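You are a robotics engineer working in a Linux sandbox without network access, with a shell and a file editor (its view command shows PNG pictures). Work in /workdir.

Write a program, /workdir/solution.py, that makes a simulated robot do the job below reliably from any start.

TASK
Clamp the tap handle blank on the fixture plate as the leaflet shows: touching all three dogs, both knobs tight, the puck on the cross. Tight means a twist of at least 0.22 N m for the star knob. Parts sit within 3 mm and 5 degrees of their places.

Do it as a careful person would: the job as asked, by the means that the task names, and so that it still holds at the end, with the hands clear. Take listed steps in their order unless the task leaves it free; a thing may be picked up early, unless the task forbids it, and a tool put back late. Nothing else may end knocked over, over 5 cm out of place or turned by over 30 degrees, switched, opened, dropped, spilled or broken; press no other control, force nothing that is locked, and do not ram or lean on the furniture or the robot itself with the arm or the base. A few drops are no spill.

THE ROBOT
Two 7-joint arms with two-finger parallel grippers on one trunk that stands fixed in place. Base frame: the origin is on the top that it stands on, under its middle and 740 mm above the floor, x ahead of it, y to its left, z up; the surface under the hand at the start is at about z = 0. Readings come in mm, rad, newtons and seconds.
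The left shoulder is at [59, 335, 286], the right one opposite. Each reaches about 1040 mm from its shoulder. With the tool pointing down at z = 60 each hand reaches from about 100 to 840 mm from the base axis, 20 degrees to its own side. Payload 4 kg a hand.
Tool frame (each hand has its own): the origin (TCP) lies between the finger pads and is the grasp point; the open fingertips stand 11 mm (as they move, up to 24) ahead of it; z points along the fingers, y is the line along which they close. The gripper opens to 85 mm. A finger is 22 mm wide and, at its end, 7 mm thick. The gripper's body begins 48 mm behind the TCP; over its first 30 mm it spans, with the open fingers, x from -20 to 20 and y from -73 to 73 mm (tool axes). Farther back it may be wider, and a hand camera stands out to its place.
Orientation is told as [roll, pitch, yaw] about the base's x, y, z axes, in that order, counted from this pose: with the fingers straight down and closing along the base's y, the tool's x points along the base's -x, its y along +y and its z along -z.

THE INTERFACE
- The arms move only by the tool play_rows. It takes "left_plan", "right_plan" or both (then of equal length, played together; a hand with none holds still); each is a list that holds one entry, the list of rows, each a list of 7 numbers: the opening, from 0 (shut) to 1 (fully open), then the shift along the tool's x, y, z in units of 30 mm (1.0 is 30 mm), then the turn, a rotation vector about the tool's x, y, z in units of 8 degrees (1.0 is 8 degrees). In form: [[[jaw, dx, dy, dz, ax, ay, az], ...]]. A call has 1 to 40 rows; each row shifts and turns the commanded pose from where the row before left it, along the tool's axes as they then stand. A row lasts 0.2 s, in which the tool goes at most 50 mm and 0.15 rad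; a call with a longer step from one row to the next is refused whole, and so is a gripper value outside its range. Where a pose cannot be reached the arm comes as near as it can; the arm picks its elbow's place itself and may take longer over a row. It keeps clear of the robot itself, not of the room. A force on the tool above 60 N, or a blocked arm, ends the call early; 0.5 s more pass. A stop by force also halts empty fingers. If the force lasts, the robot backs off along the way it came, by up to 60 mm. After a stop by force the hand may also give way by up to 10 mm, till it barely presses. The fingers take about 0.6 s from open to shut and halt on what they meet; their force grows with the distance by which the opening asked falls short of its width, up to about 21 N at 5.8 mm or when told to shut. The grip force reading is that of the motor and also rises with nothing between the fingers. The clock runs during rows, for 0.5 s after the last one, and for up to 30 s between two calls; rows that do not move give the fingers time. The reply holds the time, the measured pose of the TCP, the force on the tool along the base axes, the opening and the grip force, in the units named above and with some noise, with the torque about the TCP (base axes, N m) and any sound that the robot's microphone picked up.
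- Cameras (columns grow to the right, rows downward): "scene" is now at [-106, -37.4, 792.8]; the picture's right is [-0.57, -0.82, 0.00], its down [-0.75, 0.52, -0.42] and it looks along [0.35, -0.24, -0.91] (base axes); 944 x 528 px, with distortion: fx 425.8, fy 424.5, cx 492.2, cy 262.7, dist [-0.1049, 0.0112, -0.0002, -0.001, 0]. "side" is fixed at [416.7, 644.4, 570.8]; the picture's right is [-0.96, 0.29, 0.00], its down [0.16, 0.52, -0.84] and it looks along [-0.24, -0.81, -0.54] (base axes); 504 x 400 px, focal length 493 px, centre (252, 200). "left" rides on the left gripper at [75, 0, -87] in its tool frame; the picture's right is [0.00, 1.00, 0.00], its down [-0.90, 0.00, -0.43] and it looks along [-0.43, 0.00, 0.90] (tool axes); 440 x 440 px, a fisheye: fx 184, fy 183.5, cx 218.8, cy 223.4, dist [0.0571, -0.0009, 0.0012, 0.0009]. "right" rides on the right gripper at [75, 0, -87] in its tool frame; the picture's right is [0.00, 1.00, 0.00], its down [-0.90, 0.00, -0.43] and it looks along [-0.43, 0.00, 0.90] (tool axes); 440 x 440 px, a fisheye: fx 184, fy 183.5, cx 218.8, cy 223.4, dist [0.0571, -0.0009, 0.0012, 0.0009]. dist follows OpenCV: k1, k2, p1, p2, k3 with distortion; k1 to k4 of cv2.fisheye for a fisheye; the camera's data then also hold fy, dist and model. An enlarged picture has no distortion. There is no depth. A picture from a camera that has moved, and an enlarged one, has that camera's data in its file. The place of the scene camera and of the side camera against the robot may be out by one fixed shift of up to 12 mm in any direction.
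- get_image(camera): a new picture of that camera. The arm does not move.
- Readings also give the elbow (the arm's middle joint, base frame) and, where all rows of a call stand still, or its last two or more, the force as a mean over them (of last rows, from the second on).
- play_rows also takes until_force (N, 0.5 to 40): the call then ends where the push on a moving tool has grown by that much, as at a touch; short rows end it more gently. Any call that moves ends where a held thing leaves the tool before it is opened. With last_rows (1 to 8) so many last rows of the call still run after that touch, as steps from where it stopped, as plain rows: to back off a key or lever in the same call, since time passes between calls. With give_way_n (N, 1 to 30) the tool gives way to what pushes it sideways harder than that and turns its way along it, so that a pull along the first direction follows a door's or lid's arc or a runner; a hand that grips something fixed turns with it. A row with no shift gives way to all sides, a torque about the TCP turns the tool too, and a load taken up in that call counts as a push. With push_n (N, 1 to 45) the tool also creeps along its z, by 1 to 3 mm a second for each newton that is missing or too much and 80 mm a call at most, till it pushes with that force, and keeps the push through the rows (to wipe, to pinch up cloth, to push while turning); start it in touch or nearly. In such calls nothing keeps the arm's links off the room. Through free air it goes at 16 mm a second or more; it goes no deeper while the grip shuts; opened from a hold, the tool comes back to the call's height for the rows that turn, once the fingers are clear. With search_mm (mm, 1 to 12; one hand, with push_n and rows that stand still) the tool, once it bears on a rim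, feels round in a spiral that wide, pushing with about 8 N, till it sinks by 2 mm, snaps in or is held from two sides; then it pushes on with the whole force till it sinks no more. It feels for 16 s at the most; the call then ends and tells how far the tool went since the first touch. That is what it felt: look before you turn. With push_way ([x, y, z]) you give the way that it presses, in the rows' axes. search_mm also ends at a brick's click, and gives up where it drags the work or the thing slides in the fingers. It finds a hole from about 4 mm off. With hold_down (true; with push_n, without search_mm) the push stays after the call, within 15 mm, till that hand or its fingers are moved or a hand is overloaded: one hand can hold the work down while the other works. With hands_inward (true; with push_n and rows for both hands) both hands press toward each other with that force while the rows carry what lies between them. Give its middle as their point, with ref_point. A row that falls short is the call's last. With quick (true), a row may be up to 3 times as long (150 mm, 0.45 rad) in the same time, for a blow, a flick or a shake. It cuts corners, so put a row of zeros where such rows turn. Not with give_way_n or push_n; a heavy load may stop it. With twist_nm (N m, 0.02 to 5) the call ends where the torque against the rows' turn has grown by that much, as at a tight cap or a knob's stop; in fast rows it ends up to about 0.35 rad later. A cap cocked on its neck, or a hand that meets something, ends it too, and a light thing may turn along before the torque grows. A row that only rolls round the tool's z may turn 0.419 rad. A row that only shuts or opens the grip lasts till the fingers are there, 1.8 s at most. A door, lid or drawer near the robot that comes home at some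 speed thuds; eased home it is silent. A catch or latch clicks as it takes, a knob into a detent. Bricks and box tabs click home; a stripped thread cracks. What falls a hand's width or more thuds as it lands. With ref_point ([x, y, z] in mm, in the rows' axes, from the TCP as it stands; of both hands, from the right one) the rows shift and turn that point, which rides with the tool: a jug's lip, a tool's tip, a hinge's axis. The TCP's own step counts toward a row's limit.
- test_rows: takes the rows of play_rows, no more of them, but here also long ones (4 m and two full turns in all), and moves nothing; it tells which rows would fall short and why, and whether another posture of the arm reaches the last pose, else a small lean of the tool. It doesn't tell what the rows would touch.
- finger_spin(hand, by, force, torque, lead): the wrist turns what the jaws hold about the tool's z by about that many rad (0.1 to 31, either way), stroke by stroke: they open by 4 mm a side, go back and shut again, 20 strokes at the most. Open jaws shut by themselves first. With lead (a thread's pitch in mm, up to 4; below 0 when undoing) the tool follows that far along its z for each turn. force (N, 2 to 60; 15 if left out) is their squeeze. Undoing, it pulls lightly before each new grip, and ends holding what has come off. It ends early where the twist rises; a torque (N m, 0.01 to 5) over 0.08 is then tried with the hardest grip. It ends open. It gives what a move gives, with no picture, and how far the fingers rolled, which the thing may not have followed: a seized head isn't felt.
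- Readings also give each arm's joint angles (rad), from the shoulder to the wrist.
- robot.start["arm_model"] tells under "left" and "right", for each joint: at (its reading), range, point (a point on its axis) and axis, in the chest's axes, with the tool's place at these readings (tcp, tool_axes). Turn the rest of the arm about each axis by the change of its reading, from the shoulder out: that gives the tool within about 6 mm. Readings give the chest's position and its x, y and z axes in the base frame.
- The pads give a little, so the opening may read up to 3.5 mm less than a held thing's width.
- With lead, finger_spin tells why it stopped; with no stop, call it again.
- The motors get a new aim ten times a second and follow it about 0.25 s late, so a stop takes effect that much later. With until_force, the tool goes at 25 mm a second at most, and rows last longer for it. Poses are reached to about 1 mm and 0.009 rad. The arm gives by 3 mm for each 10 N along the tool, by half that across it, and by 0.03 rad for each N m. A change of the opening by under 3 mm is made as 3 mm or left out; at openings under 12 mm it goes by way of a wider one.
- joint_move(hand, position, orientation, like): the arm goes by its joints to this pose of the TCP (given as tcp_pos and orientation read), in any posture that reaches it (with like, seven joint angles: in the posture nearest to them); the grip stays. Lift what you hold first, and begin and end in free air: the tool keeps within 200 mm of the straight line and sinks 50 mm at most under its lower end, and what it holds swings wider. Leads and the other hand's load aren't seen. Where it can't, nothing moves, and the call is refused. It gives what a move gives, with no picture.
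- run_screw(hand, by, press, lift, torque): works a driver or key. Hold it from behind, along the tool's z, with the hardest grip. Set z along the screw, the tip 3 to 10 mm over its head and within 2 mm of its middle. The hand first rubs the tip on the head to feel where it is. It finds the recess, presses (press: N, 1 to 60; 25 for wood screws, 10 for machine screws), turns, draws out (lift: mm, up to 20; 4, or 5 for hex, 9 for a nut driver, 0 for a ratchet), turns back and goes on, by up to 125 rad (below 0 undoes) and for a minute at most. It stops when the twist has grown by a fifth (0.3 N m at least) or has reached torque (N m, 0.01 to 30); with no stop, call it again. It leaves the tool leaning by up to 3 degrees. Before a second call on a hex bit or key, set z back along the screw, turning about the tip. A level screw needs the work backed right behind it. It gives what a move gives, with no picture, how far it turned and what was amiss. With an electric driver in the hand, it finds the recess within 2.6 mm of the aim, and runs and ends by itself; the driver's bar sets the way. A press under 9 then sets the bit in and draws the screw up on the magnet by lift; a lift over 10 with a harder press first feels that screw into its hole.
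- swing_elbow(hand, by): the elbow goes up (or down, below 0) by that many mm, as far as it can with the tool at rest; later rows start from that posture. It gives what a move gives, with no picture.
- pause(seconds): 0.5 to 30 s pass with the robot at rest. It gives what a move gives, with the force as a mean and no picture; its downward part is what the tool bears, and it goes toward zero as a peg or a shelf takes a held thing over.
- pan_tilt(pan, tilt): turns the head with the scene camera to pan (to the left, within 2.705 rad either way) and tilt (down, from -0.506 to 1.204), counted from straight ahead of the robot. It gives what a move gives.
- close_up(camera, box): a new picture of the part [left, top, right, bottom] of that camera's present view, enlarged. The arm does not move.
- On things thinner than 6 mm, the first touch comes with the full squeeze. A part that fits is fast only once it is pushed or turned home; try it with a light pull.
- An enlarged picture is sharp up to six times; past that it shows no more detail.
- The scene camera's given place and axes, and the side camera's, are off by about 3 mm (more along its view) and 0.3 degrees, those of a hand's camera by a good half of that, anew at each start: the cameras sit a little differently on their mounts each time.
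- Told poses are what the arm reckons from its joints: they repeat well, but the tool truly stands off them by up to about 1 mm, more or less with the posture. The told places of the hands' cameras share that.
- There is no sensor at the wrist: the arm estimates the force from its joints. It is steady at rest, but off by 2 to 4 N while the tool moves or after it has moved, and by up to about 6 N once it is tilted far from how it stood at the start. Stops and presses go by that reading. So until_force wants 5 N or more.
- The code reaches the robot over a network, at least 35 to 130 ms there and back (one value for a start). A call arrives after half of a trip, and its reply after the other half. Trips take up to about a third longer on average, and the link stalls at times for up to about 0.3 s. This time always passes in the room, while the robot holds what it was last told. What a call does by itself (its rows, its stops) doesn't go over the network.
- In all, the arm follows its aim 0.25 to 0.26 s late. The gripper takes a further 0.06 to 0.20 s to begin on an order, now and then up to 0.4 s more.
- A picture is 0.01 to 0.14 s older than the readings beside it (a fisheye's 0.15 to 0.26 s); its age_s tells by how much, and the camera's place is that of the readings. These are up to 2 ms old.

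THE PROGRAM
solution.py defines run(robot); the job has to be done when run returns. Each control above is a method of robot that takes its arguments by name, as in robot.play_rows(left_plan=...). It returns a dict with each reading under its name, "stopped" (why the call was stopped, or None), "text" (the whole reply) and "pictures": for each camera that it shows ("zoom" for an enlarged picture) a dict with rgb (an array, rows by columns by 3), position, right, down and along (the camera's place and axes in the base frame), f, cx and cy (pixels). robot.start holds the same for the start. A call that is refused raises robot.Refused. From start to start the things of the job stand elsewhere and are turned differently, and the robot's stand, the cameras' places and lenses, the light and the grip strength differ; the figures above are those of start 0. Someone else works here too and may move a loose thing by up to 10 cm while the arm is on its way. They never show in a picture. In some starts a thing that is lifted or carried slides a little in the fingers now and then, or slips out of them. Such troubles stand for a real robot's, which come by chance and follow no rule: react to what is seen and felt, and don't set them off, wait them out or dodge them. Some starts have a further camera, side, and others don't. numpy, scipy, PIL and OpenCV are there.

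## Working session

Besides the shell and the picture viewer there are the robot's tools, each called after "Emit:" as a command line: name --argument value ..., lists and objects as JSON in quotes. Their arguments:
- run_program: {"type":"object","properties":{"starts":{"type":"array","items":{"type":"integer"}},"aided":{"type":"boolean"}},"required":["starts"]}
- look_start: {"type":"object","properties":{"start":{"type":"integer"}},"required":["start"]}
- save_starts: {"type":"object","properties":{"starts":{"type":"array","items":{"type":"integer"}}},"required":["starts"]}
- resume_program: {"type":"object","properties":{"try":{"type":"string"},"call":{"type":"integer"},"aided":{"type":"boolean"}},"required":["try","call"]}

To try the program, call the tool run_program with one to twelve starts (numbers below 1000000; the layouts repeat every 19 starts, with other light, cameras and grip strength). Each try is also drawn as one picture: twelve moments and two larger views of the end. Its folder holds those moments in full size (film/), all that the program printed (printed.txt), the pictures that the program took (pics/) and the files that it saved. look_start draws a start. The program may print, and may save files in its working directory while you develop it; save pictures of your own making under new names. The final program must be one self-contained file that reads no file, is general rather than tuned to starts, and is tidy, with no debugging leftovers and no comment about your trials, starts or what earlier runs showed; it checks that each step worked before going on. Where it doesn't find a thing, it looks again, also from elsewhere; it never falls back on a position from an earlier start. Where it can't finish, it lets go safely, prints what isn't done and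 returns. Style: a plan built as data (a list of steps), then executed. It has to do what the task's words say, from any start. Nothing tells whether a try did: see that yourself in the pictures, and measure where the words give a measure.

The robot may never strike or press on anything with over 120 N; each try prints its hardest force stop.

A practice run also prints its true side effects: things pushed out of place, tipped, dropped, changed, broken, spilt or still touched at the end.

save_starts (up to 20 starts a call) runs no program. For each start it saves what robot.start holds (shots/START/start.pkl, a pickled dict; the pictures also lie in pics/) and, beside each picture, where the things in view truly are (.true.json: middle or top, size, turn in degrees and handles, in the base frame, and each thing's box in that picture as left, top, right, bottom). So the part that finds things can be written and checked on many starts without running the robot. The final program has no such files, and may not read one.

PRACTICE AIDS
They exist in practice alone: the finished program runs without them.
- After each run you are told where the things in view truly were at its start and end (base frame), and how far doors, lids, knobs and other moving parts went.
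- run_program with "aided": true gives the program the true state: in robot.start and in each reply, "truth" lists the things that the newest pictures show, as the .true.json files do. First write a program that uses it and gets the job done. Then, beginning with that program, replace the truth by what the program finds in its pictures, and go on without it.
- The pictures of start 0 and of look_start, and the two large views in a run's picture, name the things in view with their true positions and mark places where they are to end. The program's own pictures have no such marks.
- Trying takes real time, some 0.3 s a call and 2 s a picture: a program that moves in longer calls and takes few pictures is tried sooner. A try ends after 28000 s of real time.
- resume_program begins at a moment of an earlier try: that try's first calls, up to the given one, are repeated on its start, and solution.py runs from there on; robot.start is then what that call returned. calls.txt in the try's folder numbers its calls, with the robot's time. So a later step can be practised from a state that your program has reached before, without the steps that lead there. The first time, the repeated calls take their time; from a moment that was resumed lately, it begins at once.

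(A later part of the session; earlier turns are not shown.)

```bash
cd /workdir; cat src/p9*.py; cat src/p5*.py
```

```text
# ---------------------------------------------------------------- the plan

STOCK_PLACE = (-2.4, 34.9)  # the middle of a long part that touches all three dogs
PLAN = [
    Step('survey', 'plate'),
    *(Step('put', 'dog', (*hole, 18)) for hole in ((-135, 25), (-45, 70), (90, 70))),
    Step('put', 'strip', (*STOCK_PLACE, 18)),
    Step('snug', 'strip', (*STOCK_PLACE, 18)),
    Step('put', 'blank', (*STOCK_PLACE, 26)),
    Step('snug', 'blank', (*STOCK_PLACE, 26)),
    *(Step('put', 'post', (u, -65, 18)) for u, _ in STUDS),
    *(Step('put', 'bar', (*stud, 50), heading=90) for stud in STUDS),
    *(Step('put', 'knob', (*stud, 62)) for stud in STUDS),
    Step('snug', 'blank', (*STOCK_PLACE, 26)),
    *(Step('square', 'bar', (*stud, 50), heading=90) for stud in STUDS),
    *(Step('tighten', 'knob', (*stud, 62)) for stud in STUDS),
    Step('verify', 'blank', (*STOCK_PLACE, 26)),
    Step('put', 'puck', (*STOCK_PLACE, 50)),
    Step('check', 'plate'),
]
MAX_TRIES = 12


def run(robot):
    worker = Worker(Cell(robot), PLAN)

    def undone():
        return [step for step in PLAN if not worker.is_done(step)]

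    while undone() and max(worker.tries.values(), default=0) < MAX_TRIES:
        step = undone()[0]
        try:
            worker.recover()
            if step.action != 'survey':
                worker.scout.take_stock()
                step = undone()[0]
            getattr(worker, step.action)(step)
        except Exception as trouble:  # whatever it was, the next round begins by making the hands safe
            print(f'Trouble with "{step}": {trouble}')
        worker.tries[step] += 1
    try:
        worker.recover()
        worker.cell.make_way_for(None)
    except (Trouble, robot.Refused) as trouble:
        print(f'Trouble on the way to rest: {trouble}')
    print('Not done: ' + '; '.join(map(str, undone())) if undone() else 'The blank is clamped.')
# ---------------------------------------------------------------- finding things by their edges

COLOURS = {  # how well a pixel's log(red/green) and log(green/blue) fit a material, from 0 to 1
    'brass': lambda rg, gb: (gb - 0.45) / 0.2,
    'grey': lambda rg, gb: (0.33 - np.abs(rg + gb)) / 0.12,
    'blue': lambda rg, gb: (-rg - gb - 0.2) / 0.2,
    'steel': lambda rg, gb: (rg + gb + 0.4) / 0.2,
    'red': lambda rg, gb: (rg - 0.4) / 0.2,
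    'plywood': lambda rg, gb: (rg + gb - 0.15) / 0.15,
    'fibreboard': lambda rg, gb: np.minimum(gb - rg - 0.01, gb - 0.1) / 0.06,
    'walnut': lambda rg, gb: np.minimum(rg - gb + 0.09, rg - 0.13) / 0.06,
}
DIRECTIONS = 12


class View:
    """An enlarged picture, reduced to its sharp edges and its colours."""

    def __init__(self, camera, picture):
        self.camera, self.told = camera, picture_pose(picture)
        self.focal, self.middle = picture['f'], np.array([picture['cx'], picture['cy']])
        self.rgb = picture['rgb']
        self.size = np.array(self.rgb.shape[1::-1])
        self.hidden = np.zeros(self.rgb.shape[:2], np.uint8)
        smooth = cv2.GaussianBlur(self.rgb.astype(np.float32), (0, 0), 0.8)
        light = cv2.GaussianBlur(smooth, (0, 0), 3) + 15
        across, down = cv2.Sobel(smooth, -1, 1, 0) / light, cv2.Sobel(smooth, -1, 0, 1) / light
        xx, xy, yy = (cv2.transform(product, np.ones((1, 3))) for product in (across ** 2, across * down, down ** 2))
        self.normal = 0.5 * np.arctan2(2 * xy, xx - yy)
        slope = np.sqrt(xx + yy)
        rows, columns = np.indices(slope.shape, np.float32)
        cos, sin = np.cos(self.normal), np.sin(self.normal)
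        far_back, back, ahead, far_ahead = (
            cv2.remap(slope, columns + step * cos, rows + step * sin, cv2.INTER_LINEAR, borderMode=cv2.BORDER_REPLICATE)
            for step in (-3, -1, 1, 3))
        self.offset = (ahead - back) / np.maximum(2 * (2 * slope - ahead - back), 1e-6)
        noise = np.percentile(slope[::3, ::3], 30)
        crest = np.maximum(slope - (far_back + far_ahead) / 2 - 0.7 * noise, 0) * (np.abs(self.offset) < 0.7)
        self.strength = crest / (crest + 1.5 * noise + 0.01)

    @property
    def pose(self):
        return self.told @ self.camera.correction

    @property
    def eye(self):
        return origin(self.pose)

    def project(self, points):
        local = carry(inverse(self.pose), points)
        return self.middle + self.focal * local[..., :2] / np.maximum(local[..., 2:], 1)

    def rays(self, pixels):
        return np.c_[(pixels - self.middle) / self.focal, np.ones(len(pixels))] @ self.pose[:3, :3].T

    def onto_level(self, rays, height):
        return self.eye[:2] + rays[:, :2] * (height - self.eye[2]) / np.minimum(rays[:, 2:], -0.05)

    def cover(self, balls):
        """Marks what the balls (base frame) hide."""
        depth = carry(inverse(self.pose), balls[:, :3])[:, 2]
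        for pixel, radius, z in zip(self.project(balls[:, :3]), balls[:, 3], depth):
            if z > radius + 10:
                cv2.circle(self.hidden, tuple(map(int, pixel)), int(self.focal * (radius + 1) / z), 1, -1)

    def cover_things(self, things):
        for thing in things:
            for solid in SOLIDS[thing.kind]:
                corners = carry(thing.pose, np.vstack(rims_of(solid)))
                corners = corners[carry(inverse(self.pose), corners)[:, 2] > 60]
                if len(corners):
                    cv2.fillConvexPoly(self.hidden, cv2.convexHull(self.project(corners).astype(np.int32)), 1)

    def without(self, things):
        """The same view with the edges of these things taken out."""
        view = copy.copy(self)
        view.strength = self.strength.copy()
        for thing in things:
            points = outline(thing.kind, thing.pose, self.eye, 1.5)[0]
            radius = int(1.5 + self.focal / norm(thing.centre - self.eye))
            for pixel in self.project(points[self.shows(points)]).astype(int).tolist():
                cv2.circle(view.strength, pixel, radius, 0, -1)
        return view

    def footprint(self, nearest):
        """The corners of the part of the table that the view takes in."""
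        places = self.onto_level(self.rays(self.size * np.array([[0, 0], [0, 1], [1, 0], [1, 1]])), 20)
        return np.clip([places.min(0), places.max(0)], [nearest, -830], [640, 830])

    def index(self, pixels):
        column, row = np.moveaxis(np.clip(np.rint(pixels), 0, self.size - 1).astype(int), -1, 0)
        return row, column

    def shows(self, points):
        pixels = self.project(points)
        return ((pixels > 2) & (pixels < self.size - 3)).all(-1) & (self.hidden[self.index(pixels)] == 0)

    def colour_fit(self, colour, points):
        logs = np.log(self.rgb[self.index(self.project(points))] + 8.0) - self.camera.cast
        return np.clip(COLOURS[colour](logs[..., 0] - logs[..., 1], logs[..., 1] - logs[..., 2]), 0, 1)

    def edge_maps(self, corner, shape, cell, height):
        """The edges as seen on a level grid, one map for each direction, each edge spread by a cell."""
        rows, columns = np.nonzero((self.strength > 0.15) & (self.hidden == 0))
        pixels, normal = np.c_[columns, rows], self.normal[rows, columns]
        places = self.onto_level(self.rays(pixels), height)
        cells = np.rint((places - corner) / cell).astype(int)
        inside = ((cells >= 0) & (cells < shape)).all(1)
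        along = self.onto_level(self.rays((pixels + np.c_[-np.sin(normal), np.cos(normal)])[inside]), height)
        maps = np.zeros((DIRECTIONS, *shape), np.float32)
        directions = direction_of(along - places[inside])
        np.maximum.at(maps, (directions, *cells[inside].T), self.strength[rows, columns][inside])
        maps = np.maximum(maps, 0.8 * np.maximum(np.roll(maps, 1, 0), np.roll(maps, -1, 0)))
        maps = np.array([0.3 * layer + 0.7 * cv2.dilate(layer, np.ones((3, 3))) for layer in maps])
        return maps - 0.6 * maps.mean(0)

    def match(self, points, tangents, reach):
        """For model edges: their normals, how far along these the picture's edges lie, and how good these are."""
        sight = points - self.eye
        normals = unit(np.cross(sight, tangents))
        pixels = self.project(points)
        along = unit(self.project(points + 0.1 * tangents) - pixels)
        across = along[:, ::-1] * [1, -1]
        per_mm = ((self.project(points + 0.1 * normals) - pixels) * across).sum(1)[:, None] / 0.1
        steps = np.linspace(-2, 2, int(np.clip(5 * reach * np.median(np.abs(per_mm)), 7, 61)) | 1) * reach
        index = self.index(pixels[:, None] + (steps * per_mm)[..., None] * across[:, None])
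        normal = np.stack([np.cos(self.normal[index]), np.sin(self.normal[index])], -1)
        found = np.stack(index[::-1], -1) + np.clip(self.offset[index], -1, 1)[..., None] * normal
        gaps = ((found - pixels[:, None]) * across[:, None]).sum(-1) / per_mm
        quality = self.strength[index] * (normal * across[:, None]).sum(-1) ** 12 * np.exp(-0.5 * (gaps / reach) ** 2)
        best = np.arange(len(points)), quality.argmax(1)
        return normals, gaps[best], quality[best]


def direction_of(vectors):
    return np.rint(np.arctan2(vectors[:, 1], vectors[:, 0]) / np.pi * DIRECTIONS).astype(int) % DIRECTIONS


def outline(kind, pose, eye, spacing):
    """Evenly spread points on the edges of a thing that show from the eye, and the edges' directions there."""
    eye = carry(inverse(pose), eye[None])[0]
    starts, ends = [], []
    for solid in SOLIDS[kind]:
        upper, lower = rims_of(solid)
        sides = np.diff(lower, axis=0)
        facing = (eye[0] - lower[:-1, 0]) * sides[:, 1] > (eye[1] - lower[:-1, 1]) * sides[:, 0]
        corners = (facing != np.roll(facing, 1)) | (facing & (not solid.round))
        for a, b, shown in ((upper, upper[1:], facing | (eye[2] > solid.high)),
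                            (lower, lower[1:], facing | (eye[2] < solid.low)), (upper, lower[:-1], corners)):
            starts.append(a[:-1][shown])
            ends.append(b[shown])
    for line in MARKS.get(kind, ()):
        if (eye[2] > line[0, 2]) == (line[0, 2] > 0):
            starts.append(line[:-1])
            ends.append(line[1:])
    starts, edges = np.vstack(starts), np.vstack(ends) - np.vstack(starts)
    lengths = norm(np.cross(edges, unit(eye - starts))) + 1e-6
    total = np.cumsum(lengths)
    marks = np.arange(spacing / 2, total[-1], spacing)
    which = np.searchsorted(total, marks)
    points = starts[which] + edges[which] * (1 - (total[which] - marks) / lengths[which])[:, None]
    sight = sight_lines(points, eye)
    shown = np.min([solid_distance(solid, sight).min(1) for solid in SOLIDS[kind]], 0) > -0.3
    return carry(pose, points[shown]), unit(edges[which][shown]) @ pose[:3, :3].T


def sight_lines(points, eye):
    return points[:, None] + unit(eye - points)[:, None] * np.array([1.5, 3, 6, 10, 15, 21, 28, 36, 46, 58])[:, None]


@functools.cache
def skin_of(kind):
    """A kind's colour, and points just inside the solids that have it."""
    solids = [solid for solid in SOLIDS[kind] if solid.colour]
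    points = []
    for solid in solids:
        rim = np.vstack([rim[:-1:max(1, len(rim) // 6)] for rim in rims_of(solid)])
        inward = [solid.x, solid.y, (solid.low + solid.high) / 2] - rim
        points.append(rim + 0.05 * inward + 1.5 * unit(inward))
    return (solids[0].colour, np.vstack(points)) if solids else (None, None)


def search(kind, views, rests, low, high, heights, cell, count):
    """The likeliest poses of a kind with its middle between the places low and high and at one of the heights."""
    height, middle = np.mean(heights), Thing(kind, np.eye(4)).centre
    border = int((EXTENT[kind] * (2 if kind == 'leaflet' else 1) + np.ptp(heights)) / cell) + 4
    inner = np.ceil((high - low) / cell).astype(int) + 1
    corner, shape = low - border * cell, inner + 2 * border
    colour, skin = skin_of(kind)
    level = np.stack(grid(*(corner[i] + cell * np.arange(shape[i]) for i in range(2)), [height]), -1)
    layers = [[*view.edge_maps(corner, shape, cell, height),
               (view.colour_fit(colour, level) - 1).reshape(shape).astype(np.float32) if colour else None]
              for view in views]
    centre = np.r_[(low + high) / 2, height]
    slack = int(np.ptp(heights) / 2 / cell) + 1
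    margin = border - slack
    found = []
    for rest in rests:
        pose = shift(*centre) @ rest @ shift(*-middle)
        totals = np.zeros((len(heights), *inner), np.float32)
        for view, maps in zip(views, layers):
            points, tangents = outline(kind, pose, view.eye, max(2.5 * cell, EXTENT[kind] / 12))
            places = view.onto_level(points - view.eye, height)
            directions = direction_of(view.onto_level(points + 0.1 * tangents - view.eye, height) - places)
            parts = [(places, directions, 1 / (len(places) + 6))]
            if colour:
                coloured = view.onto_level(carry(pose, skin) - view.eye, height)
                parts.append((coloured, [DIRECTIONS] * len(skin), 0.4 / len(skin)))
            score = 0
            for places, channels, weight in parts:
                cells = np.clip(np.rint((places - centre[:2]) / cell).astype(int) + margin, 0, 2 * margin)
                total = np.zeros(inner + 2 * slack, np.float32)
                for channel, (i, j) in zip(channels, cells.tolist()):
                    total += maps[channel][i:i + len(total), j:j + total.shape[1]]
                score = score + weight * total
            slant = (centre - view.eye)[:2] / (view.eye[2] - height)
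            for total, z in zip(totals, heights):
                i, j = np.clip(np.rint(slant * (z - height) / cell).astype(int) + slack, 0, 2 * slack)
                total += score[i:i + inner[0], j:j + inner[1]]
        best = totals.max(0)
        for _ in range(min(count, 4)):
            i, j = np.unravel_index(best.argmax(), best.shape)
            place = np.r_[low + cell * np.array([i, j]), heights[totals[:, i, j].argmax()]]
            found.append((best[i, j] / len(views), shift(*(place - centre)) @ pose))
            near = int(12 / cell)
            best[max(0, i - near):i + near, max(0, j - near):j + near] = -9
    return sorted(found, key=lambda item: -item[0])


def in_sight(points, thing, view, world):
    """Which points of a thing lie in a view, with no other thing before them."""
    shown = view.shows(points)
    if world:
        shown &= world.distance_to_things(sight_lines(points, view.eye), ignore=[thing]).min(1) > -1
    return shown


def evidence(thing, view, world, reach):
    """The thing's edges that the view can show, matched with the picture's; and their share of all its edges."""
    points, tangents = outline(thing.kind, thing.pose, view.eye, np.clip(EXTENT[thing.kind] / 35, 1, 4))
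    shown = in_sight(points, thing, view, world)
    if not shown.any():
        return points[:0], points[:0], points[:0, 0], points[:0, 0], 0.0
    return points[shown], *view.match(points[shown], tangents[shown], reach), shown.mean()


def support(thing, views, world=None):
    """How well the views bear a thing's pose out (0 to 1), and the share of its edges that they can show."""
    matches = [evidence(thing, view, world, 0.25 + 0.7 * norm(thing.centre - view.eye) / view.focal) for view in views]
    quality = np.concatenate([match[3] for match in matches])
    score = quality.sum() / (len(quality) + 10)
    colour, skin = skin_of(thing.kind)
    if colour:
        points = carry(thing.pose, skin)
        fits = np.concatenate([view.colour_fit(colour, points)[in_sight(points, thing, view, world)] for view in views])
        score *= min(1, 0.3 + 1.4 * fits.mean()) if len(fits) else 1
    for view, ((height, colour), side) in itertools.product(views, zip(FACES.get(thing.kind, ()), (1, -1))):
        points = carry(thing.pose, circle(14, 0, 0, height))
        shown = in_sight(points, thing, view, world)
        if shown.any() and angle(view.eye - thing.centre, side * thing.pose[:3, 2]) < 70:
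            score *= 0.65 + 0.35 * view.colour_fit(colour, points[shown]).mean()
    return score, max(match[4] for match in matches)


ANY_WAY = np.eye(6)
LEVEL = np.eye(6)[[0, 1, 2, 5]]
SLIDING = np.eye(6)[[0, 1, 5]]
REACHES = (10, 8, 6, 5, 4, 3, 2, 1.4, 1.0, 0.7, 0.5, 0.4)  # how far off edges are looked for, round by round


def fit(thing, views, freedom, world=None, off=2):
    """Moves a thing within its freedom (rows of shifts and turns) until its edges lie on those of the views."""
    for reach in REACHES[REACHES.index(off):]:
        points, normals, gaps, quality = (np.concatenate(parts) for parts in
                                          zip(*(evidence(thing, view, world, reach)[:4] for view in views)))
        jacobian = np.c_[normals, np.cross(points - thing.centre, normals) / 20] @ freedom.T
        step = robust_step(jacobian, gaps, quality, reach, 0.15 * np.eye(len(freedom))) @ freedom
        thing.pose = shift(*step[:3]) @ thing.pose
        thing.turn_by(step[3:] / 20)
    return thing


def robust_step(jacobian, gaps, quality, reach, damping, pull=0.0):
    weights = quality
    for _ in range(3):
        step = np.linalg.solve(jacobian.T * weights @ jacobian + damping, jacobian.T * weights @ gaps + pull)
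        weights = quality / (1 + ((gaps - jacobian @ step) / (0.5 * reach)) ** 2)
    return step


def calibrate(plate, views, world=None):
    """Finds the plate's place together with how the cameras of the views sit on their mounts."""
    cameras = list(dict.fromkeys(view.camera for view in views))
    prior = np.concatenate([[0, 0, 0]] + [camera.stiffness for camera in cameras])
    for reach in REACHES[3:]:
        jacobians, gaps, weights = [], [], []
        for view in views:
            points, normals, gap, quality, _ = evidence(plate, view, world, reach)
            jacobian = np.zeros((len(points), len(prior)))
            jacobian[:, :3] = np.c_[normals, np.cross(points - plate.centre, normals)] @ SLIDING.T
            first, axes = 3 + 6 * cameras.index(view.camera), view.pose[:3, :3]
            jacobian[:, first:first + 6] = -np.c_[normals @ axes, np.cross(points - view.eye, normals) @ axes]
            jacobians.append(jacobian)
            gaps.append(gap)
            weights.append(quality)
        corrections = np.array([camera.correction for camera in cameras])
        state = np.r_[0, 0, 0, np.c_[origin(corrections), rotation_between(np.eye(4), corrections)].ravel()]
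        step = robust_step(np.vstack(jacobians), np.concatenate(gaps), np.concatenate(weights), reach,
                           np.diag(prior + 1e-3), -prior * state)
        plate.pose = shift(*step[:2]) @ plate.pose @ turn(Z, np.degrees(step[2]))
        for camera, change in zip(cameras, step[3:].reshape(-1, 6)):
            camera.correction = camera.correction @ frame(spin(change[3:]), change[:3])


@dataclass(frozen=True)
class Sweep:
    """How an overview is searched for a kind."""
    rests: np.ndarray
    height: float  # of the thing's centre
    cell: float
    window: float  # the width searched with one perspective, as a share of the eye's height
    nearest: float = -50.0  # how far ahead of the robot the search begins


SWEEPS = {
    'plate': Sweep(turn(Z, np.arange(0, 360, 3.0)), 9, 3, 1.0),
    'board': Sweep(turn(Z, np.arange(0, 360, 3.0)), 6, 3, 1.0),
    'leaflet': Sweep(turn(Z, np.arange(-20, 21, 2.0)) @ turn(Y, -59.0), 131, 4, 0.12, 420),
    'blank': Sweep(turn(Z, np.arange(0, 180, 2.0)), 32, 3, 0.6),
    'strip': Sweep(turn(Z, np.arange(0, 180, 2.0)), 24, 3, 1.0),
    'bar': Sweep(np.vstack([turn(Z, np.arange(0, 360, 5.0)) @ turn(X, roll) for roll in (0.0, 90.0)]), 26, 2.5, 0.6),
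    'puck': Sweep(attitudes((0, 40, 110), 45), 20, 2, 0.35),
    'dog': Sweep(np.vstack([attitudes((0, 45), 45), attitudes((95,), 20)]), 24, 2, 0.2),
    'knob': Sweep(np.vstack([attitudes((0,), spins=range(0, 60, 15)), attitudes((45,), 45, (0, 30))]), 24, 2, 0.25),
    'post': Sweep(np.vstack([attitudes((0, 45), 45), attitudes((95,), 15)]), 26, 2, 0.18),
}
CLOSE_RESTS = {
    'puck': attitudes((0, 35, 60, 90, 120, 150, 180), 20),
    'dog': attitudes((0, 25, 48, 70, 90, 105, 180), 15),
    'knob': np.vstack([attitudes((0, 180), spins=range(0, 60, 10)), attitudes((30, 52), 20, (0, 20, 40)),
                       attitudes((90, 135), 20, (30,))]),
    'post': attitudes((0, 25, 48, 70, 90, 102, 180), 15),
}
CONFIRMED = 0.42  # the support from which a thing counts as found
MISTAKABLE = {'strip': 0.62}  # what is easily seen in the edges of other things needs more
CONVINCING = 0.5  # the support from which no other pose is tried for a thing that is where it was expected


def sightings(kind, views, world=None):
    """Rough guesses of where things of a kind are in overviews, the likeliest first."""
    sweep, found = SWEEPS[kind], []
    for view in views:
        low, high = view.footprint(sweep.nearest)
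        counts = np.ceil((high - low) / (sweep.window * view.eye[2])).astype(int)
        for index in np.ndindex(*counts):
            first, last = (low + (high - low) * (np.array(index) + side) / counts for side in (0, 1))
            found += [(score, Thing(kind, pose), view) for score, pose in
                      search(kind, [view], sweep.rests, first, last, [sweep.height], sweep.cell, PARTS.get(kind, 1))]
    guesses = []
    for score, guess, view in sorted(found, key=lambda item: -item[0]):
        if score < 0.13 or len(guesses) == 8:
            break
        if world and is_round(kind):
            bring_into_sight(guess, view, world)
        if all(norm(guess.centre - other.centre) > min(EXTENT[kind] / 2, 40) for other in guesses):
            guesses.append(guess)
    return guesses


def bring_into_sight(guess, view, world):
    """What is seen where a flat part would hide it has to lie on that part."""
    steps = np.arange(0, 80, 2.0)[:, None] * unit(view.eye - guess.centre)
    flat_parts = World(thing for thing in world.things if thing.kind in ('blank', 'strip', 'bar'))
    hidden = flat_parts.distance_to_things(guess.centre + steps) < 0
    if hidden.any():
        guess.pose = shift(*(steps[hidden][-1] + steps[5])) @ guess.pose


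def levelled(thing):
    """A copy of a thing that is turned into the nearest pose in which it would rest on a level top."""
    up = thing.pose[2, :3]
    faces = [Z, -Z, *([unit(up * [1, 1, 0])] if is_round(thing.kind) else [Y, -Y])]
    normal = thing.pose[:3, :3] @ max(faces, key=lambda face: face @ up)
    level = copy.copy(thing)
    level.turn_by(np.radians(angle(normal, Z)) * unit(np.cross(normal, Z)))
    return level


def identify(guess, views, world):
    """The pose that close views from several sides bear out best for a thing near the guess, with its support."""
    kind, place = guess.kind, guess.centre
    if is_round(kind):
        rests, reach, cell, off = CLOSE_RESTS[kind], 20, 1.2, 2
    else:
        yaws = heading(guess.pose) + np.add.outer(range(0, SYMMETRY[kind], 180), range(-6, 7, 2)).ravel()
        rolls = (0, 20, 45, 70, 90, 180, -90, -70, -45, -20) if kind == 'bar' else (0, 20, -20)
        yaws, pitches, rolls = grid(yaws, (0, -6, 6, -13, 13), rolls)
        rests, reach, cell, off = turn(Z, yaws) @ turn(Y, pitches) @ turn(X, rolls), 25, 2.0, 3
    heights = np.arange(max(4, place[2] - 22), place[2] + 23, 2.0)
    found = search(kind, views, rests, place[:2] - reach, place[:2] + reach, heights, cell, 1)
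    things = [Thing(kind, pose) for _, pose in found[:7]]
    for axis in things[0].pose[:3, :3].T if kind == 'bar' else ():
        things.append(copy.copy(things[0]))
        things[-1].turn_by(np.pi * axis)
    rated = []
    for thing in things:
        fit(thing, views, ANY_WAY, world, off)
        trust = 0.92 if kind == 'bar' and tilt(thing.pose) > 135 else 1  # its plain underside fits too easily
        rated.append((support(thing, views, world)[0] * trust, thing))
        level = levelled(thing)
        if apart(level.pose, thing.pose)[1] < (8 if is_round(kind) else 15):
            rated.append((support(fit(level, views, LEVEL, world, off), views, world)[0] * trust * 1.12, level))
    return best_of(rated)
```

```bash
cd /workdir; cat dev/pic.py; ls runs/044_start209/pics | wc -l; ls runs/044_start209/pics | tail -50 | grep png; tail -5 runs/044_start209/calls.txt | cut -c1-200; grep -n close_up runs/044_start209/calls.txt | tail -45 | cut -c1-160
```

```text
import sys,glob,cv2,numpy as np
run,start=sys.argv[1:3]; idx=[int(a) for a in sys.argv[3:]]
fs=sorted(glob.glob(f'/workdir/runs/{run}_start{start}/pics/*zoom.png'),key=lambda f:int(f.split('/')[-1].split('_')[0]))
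ims=[cv2.resize(cv2.imread(fs[i-1]),(420,420)) for i in idx]
n=min(len(ims),3 if len(ims)!=4 else 4)
while len(ims)%n: ims.append(ims[0]*0)
cv2.imwrite('/tmp/a.png',np.vstack([np.hstack(ims[i:i+n]) for i in range(0,len(ims),n)]))
364
615_zoom.png
617_zoom.png
664_zoom.png
666_zoom.png
668_zoom.png
670_zoom.png
672_zoom.png
674_zoom.png
682_zoom.png
683_zoom.png
691_zoom.png
693_zoom.png
698_zoom.png
706_zoom.png
707_zoom.png
715_zoom.png
717_zoom.png
720_scene.png
721_zoom.png
722_zoom.png
723_zoom.png
724_zoom.png
725_zoom.png
726_zoom.png
727_zoom.png
668 1056.9 s close_up
669 1057.1 s close_up
670 1057.3 s close_up
671 1057.4 s close_up
672 1057.6 s close_up
438:438 658.2 s close_up
448:448 670.4 s close_up
450:450 674.0 s close_up
452:452 678.9 s close_up
460:460 690.6 s close_up
461:461 690.8 s close_up
471:471 703.0 s close_up
473:473 707.4 s close_up
475:475 709.9 s close_up
478:478 713.5 s close_up
486:486 725.7 s close_up
495:495 741.4 s close_up
504:504 753.6 s close_up
506:506 755.3 s close_up
508:508 757.3 s close_up
510:510 759.3 s close_up
512:512 761.8 s close_up
514:514 763.9 s close_up
516:516 769.4 s close_up
518:518 770.6 s close_up
562:562 868.6 s close_up
564:564 871.0 s close_up
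566:566 875.5 s close_up
610:610 979.4 s close_up
612:612 982.2 s close_up
614:614 985.0 s close_up
616:616 987.3 s close_up
618:618 988.7 s close_up
620:620 991.0 s close_up
628:628 1001.5 s close_up
629:629 1001.8 s close_up
637:637 1011.6 s close_up
639:639 1013.5 s close_up
643:643 1027.2 s close_up
651:651 1037.2 s close_up
652:652 1037.4 s close_up
660:660 1046.7 s close_up
662:662 1048.5 s close_up
666:666 1056.6 s close_up
667:667 1056.8 s close_up
668:668 1056.9 s close_up
669:669 1057.1 s close_up
670:670 1057.3 s close_up
671:671 1057.4 s close_up
672:672 1057.6 s close_up
```

```bash
cd /workdir; sed -n '484,672p' runs/044_start209/calls.txt | cut -c1-150 | awk '{k=$4; if (k==p) {n++} else {if (p!="") print last, "x" n; n=1}; p=k; last=$0} END {print last}' | head -120; python dev/pic.py 044 209 148 149 150 151 152 153 154 155 156 157 158 159
```

```text
485 725.6 s play_rows x2
486 725.7 s close_up x1
487 726.0 s test_rows x1
493 739.9 s play_rows x6
494 741.3 s swing_elbow x1
495 741.4 s close_up x1
496 741.6 s test_rows x1
503 753.5 s play_rows x7
504 753.6 s close_up x1
505 755.2 s play_rows x1
506 755.3 s close_up x1
507 757.2 s play_rows x1
508 757.3 s close_up x1
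509 759.2 s play_rows x1
510 759.3 s close_up x1
511 761.6 s play_rows x1
512 761.8 s close_up x1
513 763.8 s play_rows x1
514 763.9 s close_up x1
515 769.2 s play_rows x1
516 769.4 s close_up x1
517 770.5 s play_rows x1
518 770.6 s close_up x1
519 770.8 s test_rows x1
561 868.5 s play_rows x42
562 868.6 s close_up x1
563 870.9 s play_rows x1
564 871.0 s close_up x1
565 875.4 s play_rows x1
566 875.5 s close_up x1
567 875.6 s test_rows x1
609 979.3 s play_rows x42
610 979.4 s close_up x1
611 982.1 s play_rows x1
612 982.2 s close_up x1
613 984.9 s play_rows x1
614 985.0 s close_up x1
615 987.2 s play_rows x1
616 987.3 s close_up x1
617 988.6 s play_rows x1
618 988.7 s close_up x1
619 990.9 s play_rows x1
620 991.0 s close_up x1
621 991.1 s test_rows x1
627 1001.4 s play_rows x6
629 1001.8 s close_up x2
636 1011.5 s play_rows x7
637 1011.6 s close_up x1
638 1013.4 s play_rows x1
639 1013.5 s close_up x1
641 1025.7 s play_rows x2
642 1027.0 s swing_elbow x1
643 1027.2 s close_up x1
644 1027.3 s test_rows x1
650 1037.0 s play_rows x6
652 1037.4 s close_up x2
659 1046.6 s play_rows x7
660 1046.7 s close_up x1
661 1048.3 s play_rows x1
662 1048.5 s close_up x1
663 1055.3 s play_rows x1
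664 1056.4 s pan_tilt x1
665 1056.5 s get_image x1
672 1057.6 s close_up
```

View /tmp/a.png

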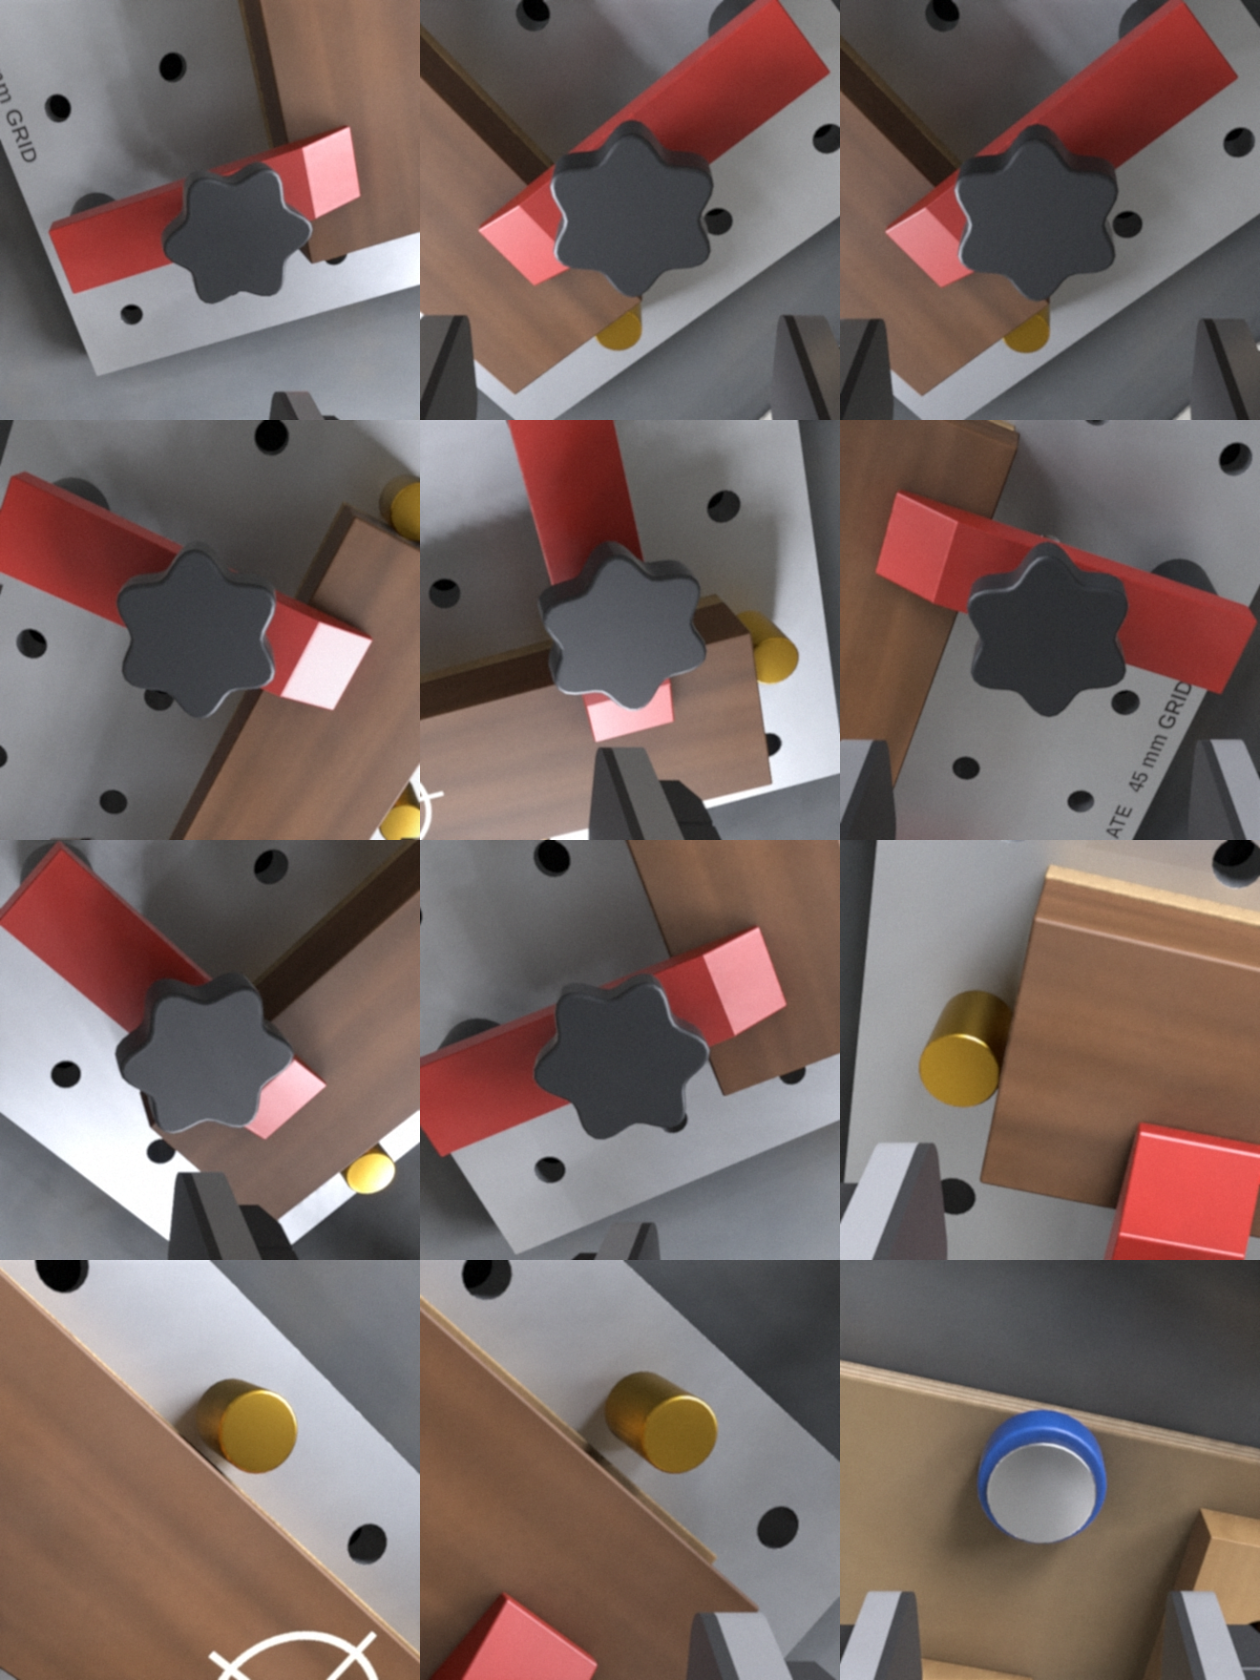

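```bash
cd /workdir; python dev/pic.py 044 209 136 137 138 139 140 141 142 143 144 145 146 147; sed -n '430,486p' runs/044_start209/calls.txt | cut -c1-150 | awk '{k=$4; if (k==p) {n++} else {if (p!="") print last, "x" n; n=1}; p=k; last=$0} END {print last}'
```

```text
430 647.5 s test_rows x1
436 657.9 s play_rows x6
438 658.2 s close_up x2
447 670.3 s play_rows x9
448 670.4 s close_up x1
449 673.9 s play_rows x1
450 674.0 s close_up x1
451 678.8 s play_rows x1
452 678.9 s close_up x1
453 679.1 s test_rows x1
459 690.5 s play_rows x6
461 690.8 s close_up x2
470 702.9 s play_rows x9
471 703.0 s close_up x1
472 707.2 s play_rows x1
473 707.4 s close_up x1
474 709.8 s play_rows x1
475 709.9 s close_up x1
476 711.7 s play_rows x1
477 713.4 s swing_elbow x1
478 713.5 s close_up x1
479 713.7 s test_rows x1
485 725.6 s play_rows x6
486 725.7 s close_up
```

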